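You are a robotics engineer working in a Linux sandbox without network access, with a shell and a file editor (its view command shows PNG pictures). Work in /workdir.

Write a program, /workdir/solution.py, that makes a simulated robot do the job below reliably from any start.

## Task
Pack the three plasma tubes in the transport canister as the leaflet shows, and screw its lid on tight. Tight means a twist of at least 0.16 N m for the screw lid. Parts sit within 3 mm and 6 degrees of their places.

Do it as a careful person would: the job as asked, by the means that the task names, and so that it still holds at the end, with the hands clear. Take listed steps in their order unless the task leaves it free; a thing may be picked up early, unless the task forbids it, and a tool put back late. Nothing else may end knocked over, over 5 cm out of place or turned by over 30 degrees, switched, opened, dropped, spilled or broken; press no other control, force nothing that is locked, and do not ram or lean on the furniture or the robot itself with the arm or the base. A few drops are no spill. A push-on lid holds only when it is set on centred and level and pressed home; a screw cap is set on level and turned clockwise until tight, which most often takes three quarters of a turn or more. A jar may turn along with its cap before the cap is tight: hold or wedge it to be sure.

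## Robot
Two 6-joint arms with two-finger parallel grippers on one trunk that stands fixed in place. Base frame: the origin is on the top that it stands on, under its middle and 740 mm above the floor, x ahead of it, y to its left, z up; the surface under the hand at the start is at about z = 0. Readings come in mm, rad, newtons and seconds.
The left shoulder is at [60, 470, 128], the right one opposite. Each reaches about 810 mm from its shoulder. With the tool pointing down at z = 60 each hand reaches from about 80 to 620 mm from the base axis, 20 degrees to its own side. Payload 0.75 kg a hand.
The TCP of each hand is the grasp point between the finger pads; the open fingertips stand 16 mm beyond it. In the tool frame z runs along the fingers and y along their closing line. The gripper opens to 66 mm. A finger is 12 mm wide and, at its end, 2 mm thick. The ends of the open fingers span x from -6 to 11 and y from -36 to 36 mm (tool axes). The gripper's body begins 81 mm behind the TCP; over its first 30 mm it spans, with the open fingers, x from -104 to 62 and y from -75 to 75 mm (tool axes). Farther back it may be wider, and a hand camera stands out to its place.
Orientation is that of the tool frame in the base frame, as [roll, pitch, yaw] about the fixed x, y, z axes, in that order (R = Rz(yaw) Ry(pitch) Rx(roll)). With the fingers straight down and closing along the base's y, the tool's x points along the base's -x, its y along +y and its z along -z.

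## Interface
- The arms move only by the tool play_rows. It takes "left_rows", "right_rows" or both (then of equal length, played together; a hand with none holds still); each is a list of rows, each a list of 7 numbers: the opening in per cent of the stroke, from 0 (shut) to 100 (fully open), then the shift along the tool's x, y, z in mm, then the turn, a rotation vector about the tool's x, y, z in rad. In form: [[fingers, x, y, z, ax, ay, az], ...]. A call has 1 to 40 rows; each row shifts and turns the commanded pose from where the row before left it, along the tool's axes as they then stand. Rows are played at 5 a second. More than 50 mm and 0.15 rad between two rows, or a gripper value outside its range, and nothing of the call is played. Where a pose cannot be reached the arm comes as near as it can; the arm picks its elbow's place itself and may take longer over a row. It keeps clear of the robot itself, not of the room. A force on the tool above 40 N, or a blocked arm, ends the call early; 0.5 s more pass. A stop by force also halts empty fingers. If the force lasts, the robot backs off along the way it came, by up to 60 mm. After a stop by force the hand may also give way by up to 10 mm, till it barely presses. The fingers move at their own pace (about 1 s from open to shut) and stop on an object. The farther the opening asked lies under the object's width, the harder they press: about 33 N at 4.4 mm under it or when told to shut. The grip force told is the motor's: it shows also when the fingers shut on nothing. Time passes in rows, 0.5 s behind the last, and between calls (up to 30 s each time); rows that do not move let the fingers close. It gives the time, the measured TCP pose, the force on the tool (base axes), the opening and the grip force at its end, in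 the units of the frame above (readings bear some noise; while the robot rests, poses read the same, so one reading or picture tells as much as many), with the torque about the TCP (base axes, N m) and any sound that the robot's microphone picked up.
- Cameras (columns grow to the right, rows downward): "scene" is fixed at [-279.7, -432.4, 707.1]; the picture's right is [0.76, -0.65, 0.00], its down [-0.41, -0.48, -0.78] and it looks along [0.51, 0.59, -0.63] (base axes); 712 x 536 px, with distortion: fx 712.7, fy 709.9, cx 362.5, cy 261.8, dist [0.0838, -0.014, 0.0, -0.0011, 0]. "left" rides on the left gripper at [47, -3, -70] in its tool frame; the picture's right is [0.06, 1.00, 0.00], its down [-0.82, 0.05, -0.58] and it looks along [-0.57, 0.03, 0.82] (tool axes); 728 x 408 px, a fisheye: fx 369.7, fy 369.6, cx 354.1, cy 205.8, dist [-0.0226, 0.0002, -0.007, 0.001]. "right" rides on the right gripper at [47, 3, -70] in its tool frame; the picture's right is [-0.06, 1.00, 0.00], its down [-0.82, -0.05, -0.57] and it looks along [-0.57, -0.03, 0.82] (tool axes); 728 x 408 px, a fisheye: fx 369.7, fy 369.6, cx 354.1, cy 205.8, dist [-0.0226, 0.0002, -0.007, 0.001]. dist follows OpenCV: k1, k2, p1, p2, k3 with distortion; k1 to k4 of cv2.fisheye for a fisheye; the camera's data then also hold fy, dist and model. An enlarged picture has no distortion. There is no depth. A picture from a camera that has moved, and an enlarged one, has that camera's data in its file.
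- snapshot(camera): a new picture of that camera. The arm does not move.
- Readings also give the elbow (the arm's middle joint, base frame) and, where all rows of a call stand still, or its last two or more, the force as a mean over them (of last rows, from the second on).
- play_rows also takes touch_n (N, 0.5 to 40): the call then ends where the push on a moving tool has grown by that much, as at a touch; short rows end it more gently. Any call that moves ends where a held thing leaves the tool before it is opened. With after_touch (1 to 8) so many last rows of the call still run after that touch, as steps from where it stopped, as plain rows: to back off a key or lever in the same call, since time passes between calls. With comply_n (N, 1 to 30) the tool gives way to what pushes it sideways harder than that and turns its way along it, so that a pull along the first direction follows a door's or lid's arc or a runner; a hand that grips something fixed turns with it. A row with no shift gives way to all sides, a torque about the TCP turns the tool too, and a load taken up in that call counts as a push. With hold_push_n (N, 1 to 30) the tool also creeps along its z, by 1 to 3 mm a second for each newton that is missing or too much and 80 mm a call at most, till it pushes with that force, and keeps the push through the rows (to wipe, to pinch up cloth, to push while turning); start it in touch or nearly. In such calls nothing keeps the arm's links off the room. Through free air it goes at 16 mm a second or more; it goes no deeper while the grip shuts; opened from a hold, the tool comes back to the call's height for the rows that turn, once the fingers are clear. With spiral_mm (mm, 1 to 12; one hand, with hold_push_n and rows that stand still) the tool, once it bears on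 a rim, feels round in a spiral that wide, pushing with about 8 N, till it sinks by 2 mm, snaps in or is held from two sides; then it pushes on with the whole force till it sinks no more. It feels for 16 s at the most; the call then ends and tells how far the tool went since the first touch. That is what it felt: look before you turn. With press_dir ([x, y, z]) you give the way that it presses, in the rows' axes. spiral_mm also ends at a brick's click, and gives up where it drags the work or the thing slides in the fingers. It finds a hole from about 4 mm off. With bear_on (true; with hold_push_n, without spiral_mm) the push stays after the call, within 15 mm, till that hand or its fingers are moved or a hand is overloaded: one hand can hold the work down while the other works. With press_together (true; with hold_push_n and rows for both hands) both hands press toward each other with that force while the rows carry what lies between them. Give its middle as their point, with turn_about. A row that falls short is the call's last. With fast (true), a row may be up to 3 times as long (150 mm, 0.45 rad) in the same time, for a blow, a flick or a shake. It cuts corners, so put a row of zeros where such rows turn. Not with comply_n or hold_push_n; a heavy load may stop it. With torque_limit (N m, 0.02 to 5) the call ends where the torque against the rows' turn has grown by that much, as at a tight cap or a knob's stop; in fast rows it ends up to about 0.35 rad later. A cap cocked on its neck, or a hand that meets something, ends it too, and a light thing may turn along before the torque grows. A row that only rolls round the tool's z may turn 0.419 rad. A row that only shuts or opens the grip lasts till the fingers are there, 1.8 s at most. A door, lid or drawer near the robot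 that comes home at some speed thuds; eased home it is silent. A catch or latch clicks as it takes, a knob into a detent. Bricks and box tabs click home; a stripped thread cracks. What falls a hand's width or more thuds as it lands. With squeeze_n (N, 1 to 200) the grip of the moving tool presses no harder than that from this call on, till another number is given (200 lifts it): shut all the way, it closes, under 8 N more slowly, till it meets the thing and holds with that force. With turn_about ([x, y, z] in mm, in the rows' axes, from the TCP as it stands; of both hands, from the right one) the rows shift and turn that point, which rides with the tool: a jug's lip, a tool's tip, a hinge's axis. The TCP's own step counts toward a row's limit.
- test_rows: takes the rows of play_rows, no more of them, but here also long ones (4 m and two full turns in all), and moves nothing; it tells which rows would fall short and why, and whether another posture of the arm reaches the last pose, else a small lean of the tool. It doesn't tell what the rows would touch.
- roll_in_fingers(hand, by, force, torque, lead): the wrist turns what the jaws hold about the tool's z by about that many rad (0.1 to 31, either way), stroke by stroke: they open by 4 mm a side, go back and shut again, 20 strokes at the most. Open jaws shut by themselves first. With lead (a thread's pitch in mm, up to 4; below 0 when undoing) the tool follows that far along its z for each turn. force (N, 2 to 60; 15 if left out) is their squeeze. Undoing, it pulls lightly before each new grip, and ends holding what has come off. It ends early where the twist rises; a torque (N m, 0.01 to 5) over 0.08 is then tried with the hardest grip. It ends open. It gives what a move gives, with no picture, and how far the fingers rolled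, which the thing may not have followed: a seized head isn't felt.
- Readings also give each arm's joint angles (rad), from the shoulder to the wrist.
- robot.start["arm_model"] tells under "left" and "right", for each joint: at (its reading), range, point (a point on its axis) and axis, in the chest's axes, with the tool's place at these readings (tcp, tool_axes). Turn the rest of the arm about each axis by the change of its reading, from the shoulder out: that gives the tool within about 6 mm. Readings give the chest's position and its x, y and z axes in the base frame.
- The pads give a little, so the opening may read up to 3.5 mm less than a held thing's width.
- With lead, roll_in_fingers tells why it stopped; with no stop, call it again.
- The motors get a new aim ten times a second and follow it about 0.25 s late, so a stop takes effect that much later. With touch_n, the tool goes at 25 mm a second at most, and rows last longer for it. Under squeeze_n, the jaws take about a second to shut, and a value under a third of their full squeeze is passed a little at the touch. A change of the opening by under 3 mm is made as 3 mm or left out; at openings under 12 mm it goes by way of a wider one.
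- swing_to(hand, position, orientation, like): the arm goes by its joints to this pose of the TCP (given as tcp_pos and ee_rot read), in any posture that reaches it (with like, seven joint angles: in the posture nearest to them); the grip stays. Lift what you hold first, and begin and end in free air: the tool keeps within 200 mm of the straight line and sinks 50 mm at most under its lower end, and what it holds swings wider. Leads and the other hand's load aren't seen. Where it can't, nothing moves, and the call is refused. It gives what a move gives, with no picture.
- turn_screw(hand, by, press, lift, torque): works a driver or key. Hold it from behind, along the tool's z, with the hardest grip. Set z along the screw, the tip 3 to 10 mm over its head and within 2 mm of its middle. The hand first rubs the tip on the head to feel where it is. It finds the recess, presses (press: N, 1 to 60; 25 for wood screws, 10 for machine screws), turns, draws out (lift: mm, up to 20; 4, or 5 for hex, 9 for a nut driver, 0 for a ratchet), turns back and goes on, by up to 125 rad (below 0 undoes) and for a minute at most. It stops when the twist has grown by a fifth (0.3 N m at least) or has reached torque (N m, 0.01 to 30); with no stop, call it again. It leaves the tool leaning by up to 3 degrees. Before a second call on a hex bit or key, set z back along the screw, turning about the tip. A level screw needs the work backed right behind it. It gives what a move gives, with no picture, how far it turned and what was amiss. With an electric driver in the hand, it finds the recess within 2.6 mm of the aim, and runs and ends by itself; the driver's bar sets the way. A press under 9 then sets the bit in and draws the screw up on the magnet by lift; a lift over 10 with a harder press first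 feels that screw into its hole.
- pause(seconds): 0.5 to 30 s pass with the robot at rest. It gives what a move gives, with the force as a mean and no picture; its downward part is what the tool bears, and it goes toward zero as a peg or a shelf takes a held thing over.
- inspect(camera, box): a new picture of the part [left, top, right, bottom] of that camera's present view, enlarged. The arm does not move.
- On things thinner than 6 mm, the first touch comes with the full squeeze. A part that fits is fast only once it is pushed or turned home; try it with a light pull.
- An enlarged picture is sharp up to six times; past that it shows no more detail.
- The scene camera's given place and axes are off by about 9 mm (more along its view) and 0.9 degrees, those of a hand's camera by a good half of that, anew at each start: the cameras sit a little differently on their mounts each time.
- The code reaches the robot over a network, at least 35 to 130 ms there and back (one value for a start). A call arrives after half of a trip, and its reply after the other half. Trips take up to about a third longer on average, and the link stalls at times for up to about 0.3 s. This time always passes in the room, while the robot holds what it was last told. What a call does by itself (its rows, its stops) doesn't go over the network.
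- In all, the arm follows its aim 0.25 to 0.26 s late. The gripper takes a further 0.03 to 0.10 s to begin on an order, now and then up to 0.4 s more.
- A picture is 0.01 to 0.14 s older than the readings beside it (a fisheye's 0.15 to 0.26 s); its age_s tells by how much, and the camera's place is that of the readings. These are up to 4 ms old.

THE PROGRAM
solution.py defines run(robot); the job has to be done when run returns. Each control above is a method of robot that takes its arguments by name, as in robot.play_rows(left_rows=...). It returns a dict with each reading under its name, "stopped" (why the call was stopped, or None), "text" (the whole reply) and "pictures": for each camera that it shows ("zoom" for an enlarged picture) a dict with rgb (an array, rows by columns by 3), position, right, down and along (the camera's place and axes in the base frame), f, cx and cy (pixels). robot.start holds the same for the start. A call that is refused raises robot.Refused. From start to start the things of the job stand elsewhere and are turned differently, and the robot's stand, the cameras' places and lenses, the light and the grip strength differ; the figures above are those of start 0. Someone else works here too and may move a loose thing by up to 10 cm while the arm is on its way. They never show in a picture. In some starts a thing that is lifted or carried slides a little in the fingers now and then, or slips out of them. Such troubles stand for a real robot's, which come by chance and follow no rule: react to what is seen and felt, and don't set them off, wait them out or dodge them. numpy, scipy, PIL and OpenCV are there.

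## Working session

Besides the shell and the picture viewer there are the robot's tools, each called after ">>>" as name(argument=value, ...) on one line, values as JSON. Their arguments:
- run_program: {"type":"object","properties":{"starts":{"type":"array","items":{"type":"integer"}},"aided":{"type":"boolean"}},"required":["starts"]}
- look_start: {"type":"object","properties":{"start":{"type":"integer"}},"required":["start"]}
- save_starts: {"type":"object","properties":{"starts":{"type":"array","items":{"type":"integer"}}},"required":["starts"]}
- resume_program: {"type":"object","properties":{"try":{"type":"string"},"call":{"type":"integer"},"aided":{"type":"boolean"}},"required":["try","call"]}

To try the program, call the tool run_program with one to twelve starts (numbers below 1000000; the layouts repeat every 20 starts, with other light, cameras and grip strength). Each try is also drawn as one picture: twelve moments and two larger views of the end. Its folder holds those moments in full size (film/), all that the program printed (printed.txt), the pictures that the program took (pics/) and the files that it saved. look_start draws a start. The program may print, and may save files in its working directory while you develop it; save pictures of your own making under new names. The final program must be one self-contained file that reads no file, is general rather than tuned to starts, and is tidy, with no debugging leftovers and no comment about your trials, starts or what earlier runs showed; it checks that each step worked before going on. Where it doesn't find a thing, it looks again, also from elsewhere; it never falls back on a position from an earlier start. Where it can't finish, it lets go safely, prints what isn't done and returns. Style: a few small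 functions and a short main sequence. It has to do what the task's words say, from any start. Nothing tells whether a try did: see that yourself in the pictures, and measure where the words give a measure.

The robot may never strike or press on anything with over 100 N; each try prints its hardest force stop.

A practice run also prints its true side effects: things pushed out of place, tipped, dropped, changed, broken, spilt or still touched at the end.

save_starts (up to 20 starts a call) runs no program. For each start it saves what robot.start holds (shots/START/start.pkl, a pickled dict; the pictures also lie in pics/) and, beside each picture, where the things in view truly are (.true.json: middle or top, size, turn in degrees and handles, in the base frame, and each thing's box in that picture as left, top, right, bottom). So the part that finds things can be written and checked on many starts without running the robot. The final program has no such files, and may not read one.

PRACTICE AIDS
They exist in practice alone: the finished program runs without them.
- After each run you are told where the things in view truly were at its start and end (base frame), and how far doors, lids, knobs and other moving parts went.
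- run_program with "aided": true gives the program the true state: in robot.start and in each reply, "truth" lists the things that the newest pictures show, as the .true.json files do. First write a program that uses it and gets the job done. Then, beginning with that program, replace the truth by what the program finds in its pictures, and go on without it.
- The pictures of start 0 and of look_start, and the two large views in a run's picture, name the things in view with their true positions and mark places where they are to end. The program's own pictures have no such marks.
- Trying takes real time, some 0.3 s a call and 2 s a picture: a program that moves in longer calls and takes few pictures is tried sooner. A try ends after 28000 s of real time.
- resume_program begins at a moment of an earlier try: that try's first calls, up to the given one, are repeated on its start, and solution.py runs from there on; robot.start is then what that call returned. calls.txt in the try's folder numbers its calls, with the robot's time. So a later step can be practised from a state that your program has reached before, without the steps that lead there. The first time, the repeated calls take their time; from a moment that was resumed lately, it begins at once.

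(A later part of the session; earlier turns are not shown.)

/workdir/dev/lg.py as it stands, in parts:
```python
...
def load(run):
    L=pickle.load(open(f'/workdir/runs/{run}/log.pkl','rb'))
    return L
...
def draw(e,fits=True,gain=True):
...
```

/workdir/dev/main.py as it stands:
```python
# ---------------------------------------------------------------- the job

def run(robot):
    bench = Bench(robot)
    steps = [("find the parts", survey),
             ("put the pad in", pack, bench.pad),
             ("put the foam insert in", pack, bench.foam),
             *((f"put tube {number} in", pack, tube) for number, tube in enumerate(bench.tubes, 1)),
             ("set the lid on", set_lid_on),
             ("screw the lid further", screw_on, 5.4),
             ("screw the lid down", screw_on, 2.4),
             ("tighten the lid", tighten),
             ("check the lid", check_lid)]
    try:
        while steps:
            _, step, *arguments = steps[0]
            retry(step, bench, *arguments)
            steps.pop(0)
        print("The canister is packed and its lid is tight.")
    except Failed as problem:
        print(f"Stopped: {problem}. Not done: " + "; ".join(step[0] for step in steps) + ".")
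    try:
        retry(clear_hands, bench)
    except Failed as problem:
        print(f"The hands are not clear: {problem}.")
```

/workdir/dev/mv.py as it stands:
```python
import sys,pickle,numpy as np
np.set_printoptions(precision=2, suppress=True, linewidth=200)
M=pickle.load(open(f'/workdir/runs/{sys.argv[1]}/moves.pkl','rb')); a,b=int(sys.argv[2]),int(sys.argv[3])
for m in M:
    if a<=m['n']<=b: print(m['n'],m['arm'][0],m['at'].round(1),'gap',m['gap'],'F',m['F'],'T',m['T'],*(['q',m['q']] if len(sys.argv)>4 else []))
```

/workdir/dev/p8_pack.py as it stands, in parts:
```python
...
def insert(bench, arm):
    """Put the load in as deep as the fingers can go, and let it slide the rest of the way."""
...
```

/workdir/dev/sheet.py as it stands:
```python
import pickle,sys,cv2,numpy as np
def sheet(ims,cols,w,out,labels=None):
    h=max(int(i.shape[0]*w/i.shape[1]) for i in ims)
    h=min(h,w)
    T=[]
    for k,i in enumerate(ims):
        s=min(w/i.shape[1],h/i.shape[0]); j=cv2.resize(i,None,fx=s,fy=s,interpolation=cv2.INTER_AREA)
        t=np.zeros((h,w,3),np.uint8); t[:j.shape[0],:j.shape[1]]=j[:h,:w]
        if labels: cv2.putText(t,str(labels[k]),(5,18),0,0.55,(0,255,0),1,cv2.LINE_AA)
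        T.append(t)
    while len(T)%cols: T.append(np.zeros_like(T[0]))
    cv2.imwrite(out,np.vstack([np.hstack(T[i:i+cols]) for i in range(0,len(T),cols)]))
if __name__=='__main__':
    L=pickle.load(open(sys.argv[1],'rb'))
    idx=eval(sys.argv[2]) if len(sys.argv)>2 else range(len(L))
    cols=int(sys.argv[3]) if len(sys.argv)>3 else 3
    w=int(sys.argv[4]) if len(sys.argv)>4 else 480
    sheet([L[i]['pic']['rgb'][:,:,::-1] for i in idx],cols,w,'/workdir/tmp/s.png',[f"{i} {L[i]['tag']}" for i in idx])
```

```bash
cd /workdir && python3 dev/mv.py 029_start44 82 102; python3 dev/mv.py 029_start40 252 258;python3 dev/mv.py 029_start42 233 239; cat > dev/multi.py <<'E'
import sys; sys.path.insert(0,'/workdir/dev')
import lg
from sheet import sheet
ims=[];lab=[]
for a in sys.argv[3:]:
    run,idx=a.split(':'); import glob; run=glob.glob(f'/workdir/runs/{run.replace("_","_start")}')[0].split('/')[-1]; L=lg.load(run)
    for i in map(int,idx.split(',')):
        e=L[i]; e['fits']=sorted(e['fits'][-5:],key=lambda f:f[1])[-1:] if len(e['fits'])==5 else e['fits'][-1:]
        ims.append(lg.draw(e)); lab.append(f"{run} {i} "+" ".join(f"{s:.2f}" for _,s in e['fits']))
sheet(ims,int(sys.argv[1]),int(sys.argv[2]),'/workdir/tmp/s.png',lab)
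E
python3 dev/multi.py 4 420 029_44:24,33 029_58:66,32 029_40:64,65 029_42:62,63
```

```text
83 l [ 33.3 305.9  67.7] gap 59.1 F [2.5, 3.9, 7.6] T [0.32, 0.01, 0.02]
84 l [ 35.2 310.3  69.9] gap 58.5 F [-5.9, -12.6, -3.6] T [-0.18, 0.03, 0.35]
85 l [ 35.3 310.3  70. ] gap 58.5 F [-4.4, -11.9, -4.1] T [-0.17, -0.03, 0.31]
86 l [ 35.5 310.7  70.3] gap 58.5 F [-6.2, -12.3, -5.2] T [-0.16, 0.01, 0.39]
87 l [ 35.5 310.7  70.4] gap 58.5 F [-5.4, -11.8, -4.2] T [-0.18, -0.01, 0.37]
88 l [ 36.9 313.   70. ] gap 0.0 F [-2.5, -6.5, 1.1] T [0.1, -0.04, -0.02]
89 l [ 38.  309.7  71.8] gap 57.9 F [1.8, -11.1, 0.2] T [0.2, 0.13, 0.03]
90 l [ 53.7 335.5 155.3] gap 59.4 F [-2.9, -5.0, -5.5] T [-0.26, -0.08, 0.06]
91 l [ 51.9 320.7 192. ] gap 59.4 F [3.2, 7.1, -2.0] T [0.3, 0.04, -0.05]
92 l [ 50.9 332.3 104.7] gap 59.4 F [2.4, 4.3, 5.7] T [0.28, 0.04, -0.04]
94 l [ 53.8 335.5 104.9] gap 59.1 F [2.3, 6.9, 6.4] T [0.26, 0.04, -0.01]
95 l [ 63.1 350.5 112.9] gap 59.4 F [1.9, 8.5, 5.3] T [0.29, -0.07, 0.0]
96 l [ 66.6 358.6 112.9] gap 59.4 F [-2.1, 7.2, 3.7] T [0.31, -0.08, 0.06]
97 l [ 70.1 367.7 112.8] gap 59.4 F [1.6, 8.3, 3.8] T [0.27, 0.05, -0.01]
98 l [ 91.6 389.4 124.5] gap 59.4 F [4.0, -3.7, 6.9] T [0.25, 0.17, -0.04]
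99 l [ 91.8 389.5 124. ] gap 0.0 F [-0.7, -1.6, 2.5] T [0.18, 0.02, 0.04]
100 l [ 91.6 389.1 124.1] gap 59.4 F [-1.7, 1.3, 1.7] T [0.21, 0.06, 0.0]
101 l [166.6 445.8 252.9] gap 59.4 F [-4.9, -2.0, -8.4] T [0.21, -0.15, 0.11]
252 r [178.6  12.1 122.8] gap 58.6 F [0.4, 1.4, 4.6] T [-0.39, 0.02, -0.01]
253 r [177.4  11.4 113.6] gap 58.6 F [0.8, 0.9, 4.1] T [-0.38, 0.01, 0.07]
254 r [177.4  11.2 112. ] gap 58.6 F [1.6, 7.1, 1.4] T [-0.21, -0.03, -0.02]
255 r [177.4  11.1 111.9] gap 58.6 F [2.2, 6.7, 1.1] T [-0.09, -0.02, 0.04]
256 r [177.7  12.5 112.2] gap 58.6 F [-0.6, 0.8, -1.9] T [-0.3, 0.02, 0.0]
257 r [179.2  13.1 109.5] gap 58.6 F [1.6, 5.2, 11.9] T [-0.35, -0.06, -0.04]
258 r [179.2  12.5 119.7] gap 58.6 F [-1.4, -2.8, -6.2] T [0.32, -0.17, 0.02]
233 r [114.6 -45.8 129.1] gap 59.0 F [0.3, -0.2, 4.5] T [-0.34, 0.05, 0.02]
234 r [114.7 -46.  120.2] gap 59.0 F [1.2, -0.2, 5.6] T [-0.4, 0.02, 0.01]
235 r [115.7 -46.1 119.3] gap 59.0 F [1.6, 3.0, 12.4] T [-0.49, -0.26, 0.01]
236 r [114.2 -46.1 120.4] gap 59.0 F [2.6, 11.7, 4.5] T [-0.38, -0.26, 0.03]
237 r [114.  -46.  120.4] gap 59.0 F [-0.2, -7.0, 2.6] T [0.05, -0.27, 0.02]
238 r [115.1 -44.5 117.1] gap 59.5 F [2.3, 4.4, 17.4] T [-0.54, -0.45, 0.02]
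239 r [112.4 -46.9 125.6] gap 59.5 F [-0.2, 1.4, -6.8] T [0.33, -0.11, 0.02]
```

View /workdir/tmp/s.png

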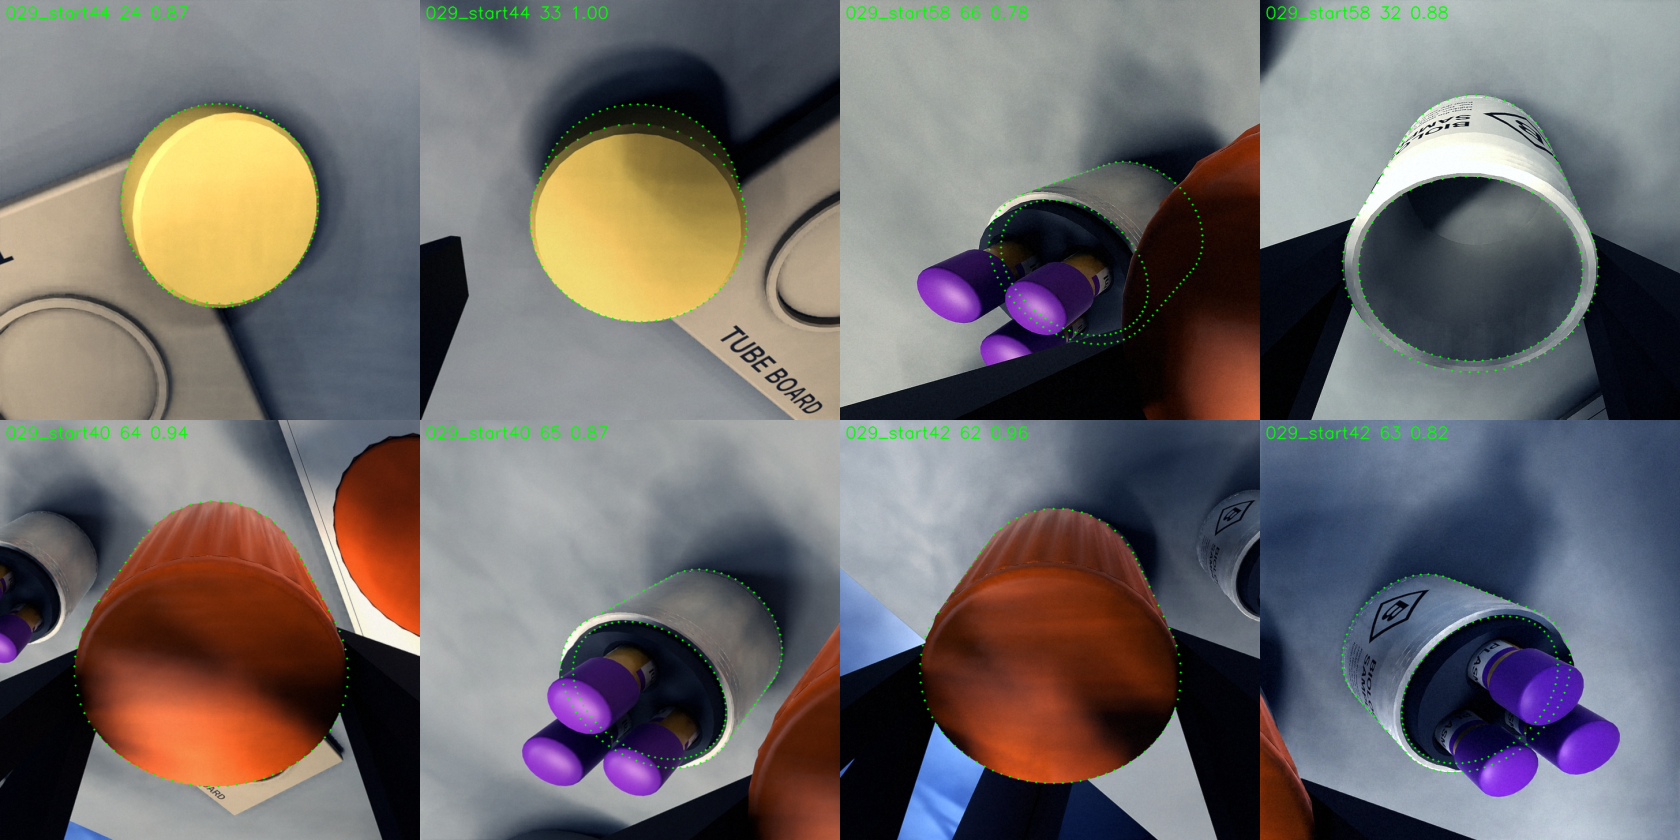

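```bash
cd /workdir; wc -l dev/p*.py dev/main.py; cat dev/p1_geometry.py dev/p2_edges.py
```

```text
  142 dev/p1_geometry.py
  168 dev/p2_edges.py
   74 dev/p3_parts.py
   87 dev/p4_find.py
  253 dev/p5_arm.py
  246 dev/p6_bench.py
  229 dev/p7_handle.py
  293 dev/p8_pack.py
    6 dev/plan.py
   25 dev/main.py
 1523 total
"""Pack pad, foam insert and three plasma tubes in the canister and screw its lid on.

Lengths are in mm, angles in rad. A pose is a 4 x 4 matrix in the base frame. Every part is
a cylinder whose outline is fitted to the edges in the pictures of the hand cameras.
"""
from collections import namedtuple
from functools import partial

import cv2
import numpy as np
from numpy.linalg import inv, norm
from scipy.optimize import least_squares
from scipy.spatial.transform import Rotation

X, Y, Z = np.eye(3)
DEG = np.pi / 180


class Failed(Exception):
    """A step could not be done."""


# ---------------------------------------------------------------- geometry

def unit(v):
    return v / np.maximum(norm(v, axis=-1, keepdims=True), 1e-12)


def angle(a, b):
    return np.arccos(np.clip(unit(a) @ unit(b), -1, 1))


def turn(vector):
    """Rotation matrix of a rotation vector."""
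    return cv2.Rodrigues(np.array(vector, float))[0]


def turn_of(matrix):
    return Rotation.from_matrix(matrix).as_rotvec()


def turn_onto(a, b):
    """The smallest rotation that takes direction a to direction b."""
    return turn(unit(np.cross(a, b + 1e-7 * np.array([1, 2, 3]))) * angle(a, b))


def pose(place=(0, 0, 0), axes=np.eye(3)):
    matrix = np.eye(4)
    matrix[:3, :3], matrix[:3, 3] = axes, place
    return matrix


def apply(frame, points):
    return np.asarray(points, float) @ frame[:3, :3].T + frame[:3, 3]


def shifted(frame, shift):
    return pose(frame[:3, 3] + shift, frame[:3, :3])


def spin(yaw):
    return pose(axes=turn(Z * yaw))


def downward(yaw, pitch=0.0):
    """Axes of a tool that points down; pitch swings its fingers toward its camera's side."""
    return turn(Z * yaw) @ np.diag([-1.0, 1, -1]) @ turn(Y * pitch)


def nudged(frame, x):
    """A pose shifted by x[:3] and turned by x[3:] degrees, in its own axes."""
    return frame @ pose(x[:3], turn(x[3:] * DEG))


def around(angles):
    """Directions in the x-y plane."""
    return np.stack([np.cos(angles), np.sin(angles), np.zeros_like(angles)], -1)


def grid(reach, step, heights=(0,)):
    """Shifts on a square grid, at some heights."""
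    along = np.arange(-reach, reach + 0.1, step)
    return np.stack(np.meshgrid(along, along, heights), -1).reshape(-1, 3)


def realigned(old, new):
    """A round part's new pose, with its old turn about its own axis."""
    return pose(new[:3, 3], turn_onto(old[:3, 2], new[:3, 2]) @ old[:3, :3])


# ---------------------------------------------------------------- arm model

SIDES = {"left": -1, "right": 1}
UPPER_ARM, FOREARM, HAND, ELBOW_BEND = 305.9, 300.0, 199.75, 0.196
JOINT_LOW = np.array([-3.0, -1.7, 0.52, -2.9, -1.7, -2.95])
JOINT_HIGH = np.array([3.0, 1.15, 2.95, 2.9, 2.1, 2.95])
STIFFNESS = np.array([43, 265, 227, 10, 37, 10.0])        # of the joints, in N m to a rad
STROKE = 66.0
TIP = 16.0                                 # the fingertips' place along the tool's z
PAD_X = 3.5                                # the middle of the finger pads along the tool's x
FLANGE = np.array([[0, 0, 1.0], [0, 1, 0], [-1, 0, 0]])


def shoulder(side):
    return np.array([60, -470 * side, 128.0])


def tool_pose(side, q):
    """Forward kinematics of the six joints."""
    waist = turn(Z * side * q[0])
    fore = waist @ turn(Y * (q[1] + q[2] - np.pi / 2))
    axes = fore @ turn(X * side * q[3]) @ turn(Y * q[4]) @ turn(X * side * q[5]) @ FLANGE
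    upper = waist @ turn(Y * (q[1] + ELBOW_BEND))
    return pose(shoulder(side) + UPPER_ARM * upper[:, 2] + FOREARM * fore[:, 0] + HAND * axes[:, 2], axes)


def joints_for(side, frame, bend=1):
    """Inverse kinematics, with the elbow up and the wrist bent down (1) or up (-1)."""
    wrist = frame[:3, 3] - HAND * frame[:3, 2] - shoulder(side)
    wrist *= min(1, 600 / norm(wrist))
    heading, out, span = np.arctan2(wrist[1], wrist[0]), np.hypot(*wrist[:2]), norm(wrist)
    cosine = (UPPER_ARM ** 2 + span ** 2 - FOREARM ** 2) / (2 * UPPER_ARM * span)
    lean = np.arctan2(out, wrist[2]) - np.arccos(np.clip(cosine, -1, 1))
    dip = np.arctan2(UPPER_ARM * np.cos(lean) - wrist[2], out - UPPER_ARM * np.sin(lean))
    m = (turn(Z * heading) @ turn(Y * dip)).T @ frame[:3, :3] @ FLANGE.T
    return np.array([side * heading, lean - ELBOW_BEND, dip + np.pi / 2 - lean + ELBOW_BEND,
                     side * np.arctan2(bend * m[1, 0], -bend * m[2, 0]), bend * np.arccos(np.clip(m[0, 0], -1, 1)),
                     side * np.arctan2(bend * m[0, 1], bend * m[0, 2])])


def slack(q):
    """How far the joints are from their limits, from a straight wrist, and the hand from the forearm."""
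    return min(*(q - JOINT_LOW), *(JOINT_HIGH - q), abs(q[4]) - 0.3, max(1.85 - q[4], 2.3 - abs(q[5])))


def camera_mount(side):
    """The hand camera's given pose in the tool frame."""
    along = unit(np.array([-0.574, -0.034 * side, 0.818]))
    down = unit(np.cross(along, [-0.0596 * side, 0.9982, 0]))
    return pose([47.2, 2.9 * side, -69.7 + 0.25 * side], np.c_[np.cross(down, along), down, along])


# ---------------------------------------------------------------- edge fitting

BRIGHT = np.array([1, 1, 1]) / 3          # tints: weights on the logarithms of red, green, blue
DARK = -BRIGHT
YELLOW = np.array([-1.2, 2.2, -1.0])
ORANGE = np.array([1.0, -0.6, -0.4])
PURPLE = np.array([0.6, -1.2, 0.6])
TAN = np.array([1.0, 0, -1.0])
ANY = np.zeros(3)                         # an edge between any two colours

Edges = namedtuple("Edges", "points normals tints")
Fit = namedtuple("Fit", "pose share visible")


class View:
    """An undistorted picture, the camera's pose, and the pixels that the hand hides."""

    def __init__(self, picture, camera):
        self.rgb = cv2.GaussianBlur(picture["rgb"].astype(np.float32), (0, 0), 1.0)
        self.f, self.middle = picture["f"], np.array([picture["cx"], picture["cy"]])
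        self.eye, self.axes = camera[:3, 3], camera[:3, :3]
        self.size = np.array(self.rgb.shape[1::-1])
        self.hidden = np.zeros(self.rgb.shape[:2], np.uint8)

    def project(self, points):
        p = (points - self.eye) @ self.axes
        return p[..., :2] / np.maximum(p[..., 2:], 1.0) * self.f + self.middle

    def ray(self, pixel):
        pixel = (np.asarray(pixel, float) - self.middle) / self.f
        return unit(np.concatenate([pixel, np.ones_like(pixel[..., :1])], -1) @ self.axes.T)

    def scale(self, point):
        """Pixels to the mm near a point."""
        return self.f / max((point - self.eye) @ self.axes[:, 2], 20.0)

    def hide(self, points, grow=4):
        ahead = points[(points - self.eye) @ self.axes[:, 2] > 10]
        if len(ahead):
            hull = cv2.convexHull(np.clip(self.project(ahead), -2e4, 2e4).astype(np.int32))
            cv2.fillConvexPoly(self.hidden, hull, 1)
            cv2.polylines(self.hidden, [hull], True, 1, 2 * grow)

    def shows(self, pixels):
        inside = np.all((pixels > 2) & (pixels < self.size - 3), -1)
        u, v = np.moveaxis(np.clip(pixels, 0, self.size - 1).astype(int), -1, 0)
        return inside & (self.hidden[v, u] == 0)

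    def colours(self, pixels):
        """Colours at an n x m array of pixels."""
        return cv2.remap(self.rgb, pixels.astype(np.float32), None, cv2.INTER_LINEAR,
                         borderMode=cv2.BORDER_REPLICATE)

    def tint_at(self, points, tint):
        """A tint's strength at an n x m array of points; not a number where they are hidden."""
        pixels = self.project(points)
        return np.where(self.shows(pixels), shades(self.colours(pixels)) @ tint, np.nan)


def shades(rgb):
    return np.log(rgb + 12)


def edges(eye, points, tangents, inward, tint):
    """Edge points with the outward normals of their planes of sight; the tint lies inward."""
    normals = unit(np.cross(points - eye, tangents))
    normals *= -np.sign(np.sum(normals * inward, -1, keepdims=True))
    return Edges(points, normals, np.tile(tint, (len(points), 1)))


def joined(*lists):
    return Edges(*map(np.vstack, zip(*lists)))


def only(model, keep):
    return Edges(*(values[keep] for values in model))


def line(eye, a, b, inward, tint, count):
    return edges(eye, np.linspace(a, b, count), b - a, inward, tint)


def circle(eye, centre, radius, tint, count):
    out = around(np.arange(count) * 2 * np.pi / count)
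    return edges(eye, centre + radius * out, np.cross(Z, out), -out, tint)


def near_side(eye, model):
    """Which points on a cylinder round the z axis have their wall turned toward the eye."""
    return np.sum((eye - model.points)[:, :2] * model.points[:, :2], 1) > 0


def surface(profile, count=72):
    """Points on the solid of revolution of a list of (radius, height)."""
    out = around(np.arange(count) * 2 * np.pi / count)
    return np.vstack([radius * out + height * Z for radius, height in profile])


def outline(eye, profile, tint, count):
    """Evenly spaced points on the silhouette of a convex solid of revolution."""
    points = surface(profile)
    middle = points.mean(0)
    seen = (points - eye) @ turn_onto(Z, middle - eye)
    flat = seen[:, :2] / np.maximum(seen[:, 2:], 1.0)
    hull = cv2.convexHull(flat.astype(np.float32), returnPoints=False)[:, 0]
    hull = np.r_[hull, hull[0]]
    along = np.r_[0, np.cumsum(norm(np.diff(flat[hull], axis=0), axis=1))] + 1e-9 * np.arange(len(hull))
    index = np.interp((np.arange(count) + 0.5) / count * along[-1], along, np.arange(len(hull)))
    first, second = points[hull[index.astype(int)]], points[hull[index.astype(int) + 1]]
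    samples = first + index[:, None] % 1 * (second - first)
    return edges(eye, samples, second - first, middle - samples, tint)


def falls(model, change):
    """How much each edge point's tint falls off, given changes of colour with the points last but one."""
    return np.where(model.tints.any(1), np.sum(change * model.tints, -1), np.abs(change).mean(-1))


def search(view, model, reach):
    """For each edge point, how far along its normal its tint falls off most, in pixels."""
    pixels, across = view.project(model.points), unit((model.normals @ view.axes)[:, :2])
    steps = np.arange(-np.ceil(reach) - 4, np.ceil(reach) + 4.1, 0.5)
    track = pixels[:, None] + across[:, None] * steps[:, None]
    rgb = view.colours(track)
    change, steps = shades(rgb[:, :-8]) - shades(rgb[:, 8:]), steps[4:-4]
    fall = falls(model, change.swapaxes(0, 1)).T * view.shows(track[:, 4:-4])
    best = np.argmax(fall * np.exp(-0.5 * (steps / reach) ** 2), 1)
    slope = norm(rgb[:, 2:-6] - rgb[:, 6:-2], axis=-1)
    weight = slope ** 4 * (np.abs(steps - steps[best, None]) <= 2) + 1e-9
    clear = fall[np.arange(len(best)), best] > 0.05
    return weight @ steps / weight.sum(1), across, clear & view.shows(pixels)


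def fit(view, model, guess, shift, tilt, spin=10.0):
    """Adjust a pose, known to so many mm and degrees, till the edges model(eye) lie on the picture's.

    Gives it with the share of the visible edge points that match and the share that is visible.
    """
    spread, x = np.array([shift, shift, shift, tilt, tilt, spin], float), np.zeros(6)
    scale = view.scale(guess[:3, 3])
    reach, close = np.clip(shift * scale, 3, 40), max(1.5, 0.4 * scale)
    for width in np.r_[np.geomspace(reach, close + 1, int(2 + 2 * np.log2(reach))), close + 1]:
        frame = nudged(guess, x)
        local = model(apply(inv(frame), view.eye))
        placed = Edges(apply(frame, local.points), local.normals @ frame[:3, :3].T, local.tints)
        miss, across, good = search(view, placed, width)
        pixels, step = view.project(placed.points), np.zeros(6)
        slopes = np.array([np.sum((view.project(apply(nudged(guess, x + dx), local.points)) - pixels) * across, 1)
                           for dx in 0.01 * np.eye(6)]).T / 0.01
        for tolerance in (width, width / 2, width / 3, width / 3):
            weight = good / (1 + ((miss - slopes @ step) / tolerance) ** 2) ** 2 / (1 + width / 3) ** 2
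            step = np.linalg.solve(slopes.T * weight @ slopes + np.diag(spread ** -2),
                                   slopes.T @ (weight * miss) - x / spread ** 2)
        x = x + step
    matched, visible = good / (1 + ((miss - slopes @ step) / close) ** 4), view.shows(pixels)
    return Fit(nudged(guess, x), matched.sum() / max(visible.sum(), 1), visible.mean())


def best_shift(view, model, guess, shifts, width=1.5):
    """The guess, shifted to where the model's tints fall off most within so many mm, and how much."""
    local = model(apply(inv(guess), view.eye))
    across = unit((local.normals @ guess[:3, :3].T @ view.axes)[:, :2]) * width * view.scale(guess[:3, 3])
    pixels = view.project(apply(guess, local.points) + shifts[:, None])
    change = shades(view.colours(pixels - across)) - shades(view.colours(pixels + across))
    scores = np.mean(np.tanh(3 * falls(local, change)) * view.shows(pixels), 1)
    return shifted(guess, shifts[np.argmax(scores)]), scores.max()
```

```bash
cd /workdir; cat dev/p3_parts.py dev/p4_find.py
```

```text
# ---------------------------------------------------------------- the parts

class Part(namedtuple("Part", "name radius half profile tint details depth squeeze")):
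    """A round part. Its origin is its middle, and its z axis points to the end that belongs on top.

    The profile is that of its tinted piece. It is gripped depth mm below its top with squeeze newtons.
    """

    def edges(self, eye):
        return joined(outline(eye, self.profile, self.tint, 90), *self.details(eye))

    def hull(self, frame):
        return apply(frame, surface([(self.radius, -self.half), (self.radius, self.half)], 24))

    def foot(self, frame):
        """The height of its lowest point."""
        return self.hull(frame)[:, 2].min()

    @property
    def size(self):
        return np.hypot(self.radius, self.half)

    @property
    def opening(self):
        return min(2 * self.radius + 14, STROKE)

    @property
    def patch(self):
        """The middle of its tinted piece, along its axis."""
        return (self.profile[0][1] + self.profile[-1][1]) / 2


def rounded(radius, top, bevel):
    return [(radius - bevel * (1 - np.cos(a)), top - bevel * (1 - np.sin(a))) for a in np.linspace(0, np.pi / 2, 4)]


def canister_details(eye):
    return [circle(eye, 30 * Z, 23.5, DARK, 70)]


def pad_details(eye):
    shoulder_line = circle(eye, 6.5 * np.sign(eye[2]) * Z, 22.45, ANY, 50)
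    return [only(shoulder_line, near_side(eye, shoulder_line))]


def foam_details(eye):
    return [circle(eye, (hole - 0.5 * Z) * [1, 1, np.sign(eye[2])], 6.75, DARK, 16) for hole in HOLES
            if abs(eye[2]) - 25 > 0.4 * norm(eye)]


def tube_details(eye, low):
    body = outline(eye, [(6.5, 23)] + [(r, -z) for r, z in rounded(6.5, 40.5, 6.5)], ANY, 90)
    body.tints[body.points[:, 2] < -18] = TAN
    return [only(body, (body.points[:, 2] > low) & (body.points[:, 2] < 14))]


def lid_details(eye):
    return [circle(eye, -28.5 * Z, 27.2, DARK, 40)] if eye[2] < -29.5 - 0.3 * norm(eye) else []


HOLES = 12 * around(np.arange(3) * 2 * np.pi / 3) + 25 * Z
CAP = [(7, 23.5), (7.8, 24.5)] + rounded(7.8, 40.5, 2)
CANISTER = Part("canister", 26.5, 31, [(26.5, -31), (26.5, 31)], ANY, canister_details, 20, 20)
PAD = Part("pad", 22.5, 8, [(21, -8), (22.45, -6.5), (22.45, 6.5), (21, 8)], YELLOW, pad_details, 9.5, 5)
FOAM = Part("foam insert", 22.5, 25, [(22.45, -25), (22.45, 25)], DARK, foam_details, 12, 8)
TUBE = Part("tube", 8, 40.5, CAP, 0.6 * PURPLE + 0.35 * DARK, partial(tube_details, low=-41), 14, 12)
RACKED_TUBE = TUBE._replace(details=partial(tube_details, low=-10))
LID = Part("lid", 30, 29.5, [(29.7, -29.5), (30, -29)] + rounded(30, 29.5, 3.5), ORANGE, lid_details, 24, 200)

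# Heights of the middles of the packed parts, and of the lid when set on and when screwed down.
PAD_HOME, FOAM_HOME, TUBE_HOME, LID_SET_ON, LID_HOME = 12.0, 45.0, 60.5, 86.0, 79.7
THREAD = 0.52                              # mm of travel to a rad


# ---------------------------------------------------------------- finding parts in a picture

def leaning(tilt, count):
    """Axes that lean by so many degrees, all round."""
    return list(around(np.arange(count) * 2 * np.pi / count) * np.sin(tilt * DEG) + Z * np.cos(tilt * DEG))


# A way for a part to lie about: its possible axes, the height of its tinted piece, and how that looks from
# above: at a height (level), a tint is stronger on one circle (inner) than on another (outer).
Lie = namedtuple("Lie", "part axes height level tint inner outer")
STANDING = [Z] + leaning(11, 6) + leaning(22, 10)
LOOSE_CANISTER = Lie(CANISTER, [Z], 31, 62, BRIGHT, 25, 20.5)
LOOSE_PAD = Lie(PAD, STANDING + leaning(33, 12), 17, 20, YELLOW, 12, 33)
LOOSE_FOAM = Lie(FOAM, STANDING + leaning(90, 30)[:15], 27, 30, DARK, 15, 40)
LOOSE_LID = Lie(LID, STANDING + leaning(90, 30)[:15], 35, 35, ORANGE, 18, 52)
TUBE_IN_RACK = Lie(RACKED_TUBE, [Z], 82.5, 82.5, PURPLE, 3, 17)
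FALLEN_TUBE = Lie(TUBE, leaning(90, 48), 12, 12, PURPLE, 3, 17)
PAD_ON_RIM = LOOSE_PAD._replace(height=66, level=70)
FOAM_ON_RIM = LOOSE_FOAM._replace(axes=STANDING, height=84, level=87)
LID_ON_CANISTER = Lie(LID, [Z], 83, 83, ORANGE, 18, 52)
TABLE = np.moveaxis(np.mgrid[-70:370:2.0, -480:480:2.0, 0:1][..., 0], 0, -1)


def spots(view, lie):
    """Places where the picture looks as if a part lay there, the likeliest first."""
    score, places = 0, TABLE + lie.level * Z
    for out in around(np.arange(16) * np.pi / 8):
        inner, outer = (view.tint_at(places + radius * out, lie.tint) for radius in (lie.inner, lie.outer))
        score += np.nan_to_num(np.tanh(2 * (inner - outer))) / 16
    score = cv2.GaussianBlur(score, (0, 0), abs(lie.outer - lie.inner) / 10)
    peaks = (score > 0.25) & (score == cv2.dilate(score, np.ones((21, 21)))) & (places[..., 0] < 350)
    return (TABLE + lie.height * Z)[peaks][np.argsort(-score[peaks])]


def boards(view):
    """Where the table is covered by the tan boards."""
    tan = view.tint_at(TABLE + 10 * Z, TAN)
    covered = np.nan_to_num(tan - np.nanmedian(tan[20:150, 80:400])) > 0.15
    covered = cv2.morphologyEx(covered.astype(np.uint8), cv2.MORPH_OPEN, np.ones((7, 7), np.uint8))
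    return cv2.dilate(covered, np.ones((5, 5), np.uint8)) > 0


def spun(view, foam, filled=0):
    """The foam's pose, turned till its free holes lie on dark spots and the filled ones under purple ones."""
    ring = around(np.arange(8) * np.pi / 4)
    holes = (HOLES[filled:, None] + 4.5 * ring) * [1, 1, np.sign(apply(inv(foam), view.eye)[2])]
    caps = HOLES[:, None] + 6 * ring + (TUBE_HOME + TUBE.half - FOAM_HOME - FOAM.half) * Z

    def score(frame):
        dark = np.nan_to_num(view.tint_at(apply(frame, holes), DARK) + 5).mean()
        return dark + np.nansum(view.tint_at(apply(frame, caps), PURPLE)[:filled]) / 8
    return max((foam @ spin(a * DEG) for a in (range(-180, 180, 2) if filled else range(-60, 60, 2))), key=score)


def flipped(frame):
    return frame @ pose(axes=turn(X * np.pi))


def refine(view, part, guess, shift=3, tilt=5):
    """Fit a part's outline and then its details."""
    if part is FOAM:
        bare = partial(outline, profile=part.profile, tint=part.tint, count=90)
        guess, shift, tilt = spun(view, fit(view, bare, guess, shift, tilt).pose), 2, 3
    return fit(view, part.edges, guess, shift, tilt)


def scan(view, lie, spot, reach):
    """The likeliest pose of a part that lies within reach of a spot."""
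    part = lie.part
    model = partial(outline, profile=part.profile, tint=part.tint, count=60) if part in (FOAM, LID) else part.edges
    guesses = [best_shift(view, model, pose(spot - axis * part.patch, turn_onto(Z, axis)), grid(reach, 2))
               for axis in lie.axes]
    guesses.sort(key=lambda guess: -guess[1])
    return max((refine(view, part, guess, 4, 8) for guess, _ in guesses[:5]), key=lambda found: found.share).pose


def right_way_up(view, part, found):
    """Tell the lid's open end from its top; of pad and foam, either end may be on top."""
    def merit(lid):                        # it tells more if the mouth's inner edge matches too
        return lid.share + 0.13 * len(lid_details(apply(inv(lid.pose), view.eye))) + 0.03 * (lid is found)
    if part is LID:
        return max(found, refine(view, part, flipped(found.pose)), key=merit)
    if part in (PAD, FOAM) and found.pose[2, 2] < 0:
        return found._replace(pose=flipped(found.pose))
    return found
```

```bash
cd /workdir; cat dev/p5_arm.py
```

```text
# ---------------------------------------------------------------- arms

def finger_corners(gap, side):
    """The tip's near, far and outer corner and a point on the inner and the outer edge."""
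    corners = np.array([[9, -0.1, TIP], [-0.9, -0.1, TIP], [9.1, 1.45, TIP], [-10.3, 2.5, -10], [14, 13.8, -10]])
    return (corners + Y * gap / 2) * [1, side, 1]


def finger_edges(eye, gap):
    lists = []
    for side in (1, -1):
        near, far, outer, inner_edge, outer_edge = finger_corners(gap, side)
        lists += [line(eye, 0.85 * near + 0.15 * far, 0.9 * far + 0.1 * near, side * Y, DARK, 10),
                  line(eye, 0.95 * far + 0.05 * inner_edge, inner_edge, side * Y, DARK, 12),
                  line(eye, 0.95 * outer + 0.05 * outer_edge, outer_edge, -side * Y - X, DARK, 12)]
    return joined(*lists)


def finger_hull(gap, side):
    near, far, outer, inner_edge, outer_edge = finger_corners(gap, side)
    return np.array([near, far, outer, far + 2.6 * (inner_edge - far), outer + 2.4 * (outer_edge - outer)])


def loft(*sections):
    """Points that fill a body given by its sections: z, the least and most x, the least and most y."""
    slices = [row for a, b in zip(sections, sections[1:]) for row in np.linspace(a, b, abs(a[0] - b[0]) // 8 + 2)]
    return np.array([[x, y, z] for z, x0, x1, y0, y1 in slices
                     for x in np.linspace(x0, x1, int(x1 - x0) // 10 + 2)
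                     for y in np.linspace(y0, y1, int(y1 - y0) // 12 + 2)])


FINGER = loft((16, -1, 9, 0, 3), (-10, -10, 14, 2, 14), (-50, -28, 28, 0, 26), (-81, -28, 28, 0, 26))
BODY = np.vstack([loft((-81, -30, 30, -75, 75), (-100, -30, 30, -75, 75)),
                  loft((-95, -102, -30, -21, 21), (-116, -111, -30, -21, 21), (-134, -73, -70, -21, 21)),
                  loft((-66, 40, 56, -18, 18), (-82, 30, 68, -18, 18), (-100, 30, 60, -18, 18))])


def hand_points(gap):
    finger = FINGER + Y * gap / 2
    return np.vstack([finger, finger * [1, -1, 1], BODY])


def holding(part, pitch=0.0):
    """A part's pose in the tool frame: gripped from its top, or across its middle (a tube: its cap) at a pitch."""
    axes = downward(0, pitch).T
    if pitch == 0:
        return pose([PAD_X, 0, TIP - part.depth + part.half], axes)
    return pose(np.array([PAD_X, 0, TIP - min(0.5 * part.radius, 0.3 * part.half)]) - axes[:, 2] * part.patch, axes)


def squashed_foam(eye, closing, gap):
    """The outline of the foam when the fingers press it flat along their closing line."""
    scale = np.eye(3) + (gap / (2 * FOAM.radius) - 1) * np.outer(closing, closing)
    model = outline(inv(scale) @ eye, FOAM.profile, FOAM.tint, 120)
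    return Edges(model.points @ scale, unit(model.normals @ inv(scale)), model.tints)


def find_in_fingers(view, part, tool, held, gap):
    """Fit a part that may have slid in the fingers or swung about their closing line."""
    model = partial(squashed_foam, closing=held[1, :3], gap=gap) if part is FOAM else part.edges
    shifts = np.array([x * tool[:3, 0] - drop * Z for x in np.arange(-5, 5.1, 0.5) for drop in range(-12, 12)])
    pads = pose([PAD_X, 0, TIP - 6])
    swung = [tool @ nudged(pads, np.r_[0, 0, 0, 0, swing, 0]) @ inv(pads) @ held for swing in range(-36, 37, 3)]
    guesses = sorted((best_shift(view, model, guess, shifts, 0.8) for guess in swung), key=lambda guess: -guess[1])
    fits = [fit(view, model, guess, 1.5, 3, 1) for guess in [tool @ held] + [guess for guess, _ in guesses[:4]]]
    return max(fits, key=lambda found: found.share - norm((found.pose - tool @ held)[:3, 3]) / 200)


class Arm:
    """One arm with its load, and what has been learnt about its joint offsets, friction and camera."""

    def __init__(self, robot, name):
        self.robot, self.name, self.side = robot, name, SIDES[name]
        self.offsets = np.zeros(6)
        self.mount = camera_mount(self.side)
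        self.lead = 1e-3 * np.array([[-5.0, -28, -9, -3, -5, -4], [5, 0, 8, 3, 5, 4]])
        self.opening = STROKE
        self.load = self.held = None
        self.note(robot.start)
        self.aim = self.q.copy()

    def note(self, reply):
        axes = Rotation.from_euler("xyz", reply[self.name + "_ee_rot"]).as_matrix()
        self.bend = 1 if reply[self.name + "_joint angles"][5] > 0 else -1
        self.q = joints_for(self.side, pose(reply[self.name + "_tcp_pos"], axes), self.bend)
        self.gap = reply[self.name + "_finger_gap"]
        self.torque = reply[self.name + "_wrist_torque"][2]

    def call(self, control, **arguments):
        """Use a control of the robot and note its readings; gives the reason if it was stopped."""
        try:
            reply = control(**arguments)
        except self.robot.Refused as refusal:
            raise Failed(f"the {self.name} arm refused: {refusal}") from None
        self.note(reply)
        return reply["stopped"]

    def pose(self, q=None):
        return tool_pose(self.side, (self.q if q is None else q) + self.offsets)

    def joints(self, frame, bend=None):
        return joints_for(self.side, frame, bend or self.bend) - self.offsets

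    def heading(self, place):
        """The direction from the shoulder to a place."""
        return np.arctan2(*(place - shoulder(self.side))[1::-1])

    def load_pose(self):
        return self.pose() @ self.held

    # ---- moving

    def play(self, rows, **options):
        """Play rows, then rest. Fails if something stops them or the load is lost."""
        rows = [[100 * self.opening / STROKE, *map(float, row)] for row in [*rows, *np.zeros((4, 6))]]
        for first in range(0, len(rows), 40):
            stopped = self.call(self.robot.play_rows, **{self.name + "_rows": rows[first:first + 40]}, **options)
            if stopped:
                self.aim = self.q.copy()
                self.call(self.robot.pause, seconds=2)
            if self.load and self.gap < self.load.part.radius:
                lost, self.load = self.load, None
                raise Failed(f"the {lost.part.name} has left the fingers")
            if stopped:
                raise Failed(f"the {self.name} arm was stopped")

    def rows_to(self, aim):
        """Rows that take the commanded joints to these values."""
        change = inv(tool_pose(self.side, self.aim)) @ tool_pose(self.side, aim)
        count = int(max(norm(change[:3, 3]) / 45, norm(turn_of(change[:3, :3])) / 0.135)) + 1
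        frames = [tool_pose(self.side, q) for q in np.linspace(self.aim, aim, count + 1)]
        self.aim = aim
        steps = [inv(a) @ b for a, b in zip(frames, frames[1:])]
        return [[*step[:3, 3], *turn_of(step[:3, :3])] for step in steps]

    def drive(self, path, free=True):
        """Go through joint values, leading each joint's command by what its friction takes."""
        rows, last, way = [], self.q.copy(), np.zeros(6, int)
        for q in path:
            moving = np.abs(q - last) > 0.001
            way = np.where(moving, np.sign(q - last), way).astype(int)
            last = np.where(moving, q, last)
            rows += self.rows_to(np.where(moving, q + np.where(way > 0, self.lead[1], self.lead[0]), self.aim))
        self.play(rows)
        for joint in np.flatnonzero(way * free):
            end = int(way[joint] > 0)
            change = 0.6 * np.clip(self.aim[joint] - self.q[joint] - self.lead[end, joint], -0.03, 0.03)
            self.lead[end, joint] += change
            self.lead[1 - end, joint] += 0.5 * change * (joint != 1)

    def sweep(self, goal):
        """Go straight to joint values. Rows cannot lead through a straight wrist, so that bit is swung."""
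        start = self.q.copy()
        if start[4] * goal[4] < 0:
            near, far = (start + (goal - start) * np.clip((bent - start[4]) / (goal[4] - start[4]), 0, 1)
                         for bent in (0.3 * self.bend, -0.3 * self.bend))
            self.sweep(near)
            frame = tool_pose(self.side, far)
            self.call(self.robot.swing_to, hand=self.name, position=frame[:3, 3].tolist(),
                      orientation=Rotation.from_matrix(frame[:3, :3]).as_euler("xyz").tolist(),
                      like=np.insert(far, 2, 0).tolist())
            start = self.aim = far
        self.drive(np.linspace(start, goal, int(np.abs((goal - start) * [2, 2, 2, 1, 1, 1]).max() / 0.12) + 2)[1:])

    def move(self, goal, step=25.0, free=True):
        """Go to a pose in a straight line. It is not free if the hand may touch something."""
        start = self.pose()
        swing, shift = turn_of(start[:3, :3].T @ goal[:3, :3]), goal[:3, 3] - start[:3, 3]
        count = int(max(norm(shift) / step, norm(swing) / 0.1)) + 1
        self.drive([self.joints(pose(start[:3, 3] + t * shift, start[:3, :3] @ turn(t * swing)))
                    for t in np.arange(1, count + 1) / count], free)

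    def settle(self, goal, tolerance=0.7):
        """Move to a pose and correct what the soft joints leave."""
        for _ in range(4):
            self.move(goal)
            if norm((self.pose() - goal)[:3, 3] * [1, 1, 0.6]) < tolerance:
                break

    def press(self, frames, force):
        """Go through poses while pushing down: the soft joints are aimed beyond them by what gives the force."""
        levers = np.array([(self.pose(self.q + dq) - self.pose())[2, 3] for dq in 1e-5 * np.eye(6)]) / 1e-2
        extra, lead = -force * levers / STIFFNESS, self.lead.mean(0)
        if force:
            lead[1:3] = np.where(extra > 0, self.lead[1], self.lead[0])[1:3]
        self.play([row for frame in frames for row in self.rows_to(self.joints(frame) + lead + extra)])

    def relax(self):
        self.press([self.pose()], 0)

    def roll_to(self, joint):
        """Roll the wrist alone."""
        self.play(self.rows_to(np.r_[self.aim[:5], joint]))

    def grip(self, squeeze):
        self.opening = 0.0
        self.play([], squeeze_n=squeeze)

    def open(self, opening=STROKE):
        self.load, self.opening = None, opening
        if abs(self.gap - opening) > 2:
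            self.play([])

    # ---- looking

    def picture(self, centre, radius):
        """An enlarged picture of a ball given in the tool frame."""
        lens = self.robot.start["pictures"][self.name]
        p = apply(inv(self.mount), centre)
        u, v = np.array([lens["cx"], lens["cy"]]) + lens["f"] * angle(p, Z) * unit(p[:2])
        half = max(lens["f"] * np.arctan(radius / norm(p)), 55)
        height, width = lens["rgb"].shape[:2]
        u, v = np.clip(u, 0, width), np.clip(v, 0, height)
        tall = max(min(0.6 * half, v, height - v), 16)
        box = [max(u - half, 0), max(v - tall, 0), min(u + half, width), min(v + tall, height)]
        return self.robot.inspect(camera=self.name, box=[int(b) for b in box])["pictures"]["zoom"]

    def look(self, centre, radius):
        """A view of a ball given in the base frame."""
        picture = self.picture(apply(inv(self.pose()), centre), radius)
        view = View(picture, self.pose() @ self.mount)
        for side in (1, -1):
            view.hide(apply(self.pose(), finger_hull(self.gap, side)))
        return view

    def find_mount(self):
        """Find where the camera sits from where it sees the open fingers."""
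        given = camera_mount(self.side)
        view = View(self.picture(np.array([0, 0, 12.0]), 52), given)
        model = partial(finger_edges, gap=self.gap)
        shifts = np.mgrid[-11:11.1, -11:11.1, -18:18.1:2].reshape(3, -1).T @ view.axes.T
        found = fit(view, model, best_shift(view, model, pose(), shifts, 0.8)[0], 2, 0.1, 0.3)
        if found.share < 0.7:
            raise Failed(f"the {self.name} camera does not see its fingers")
        self.mount = inv(found.pose) @ given

    def calibrate(self, sightings):
        """Find the joint offsets that make sightings (joints, canister in the tool frame) agree; gives its pose."""
        def unknowns(x):
            return x[:6] * DEG, nudged(pose(Z * TIP), np.r_[0, 0, 0, x[9:]]) @ pose(-Z * TIP)

        def misfit(x):
            offsets, twist = unknowns(x)
            seen = np.array([tool_pose(self.side, q + offsets) @ twist @ held for q, held in sightings])
            return np.r_[x[:6] / [1, 0.7, 0.7, 3, 2.5, 1.5], (x[8] - CANISTER.half) / 1.5, x[9:] / 0.4,
                         (seen[:, :3, 3] - x[6:9]).ravel() / 0.4, seen[:, :2, 2].ravel() / (0.2 * DEG)]
        best = least_squares(misfit, np.zeros(12))
        if np.abs(best.fun[10:]).max() > 6:
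            raise Failed("the views of the canister do not agree")
        self.offsets, twist = unknowns(best.x)
        return pose(best.x[6:9]), twist
```

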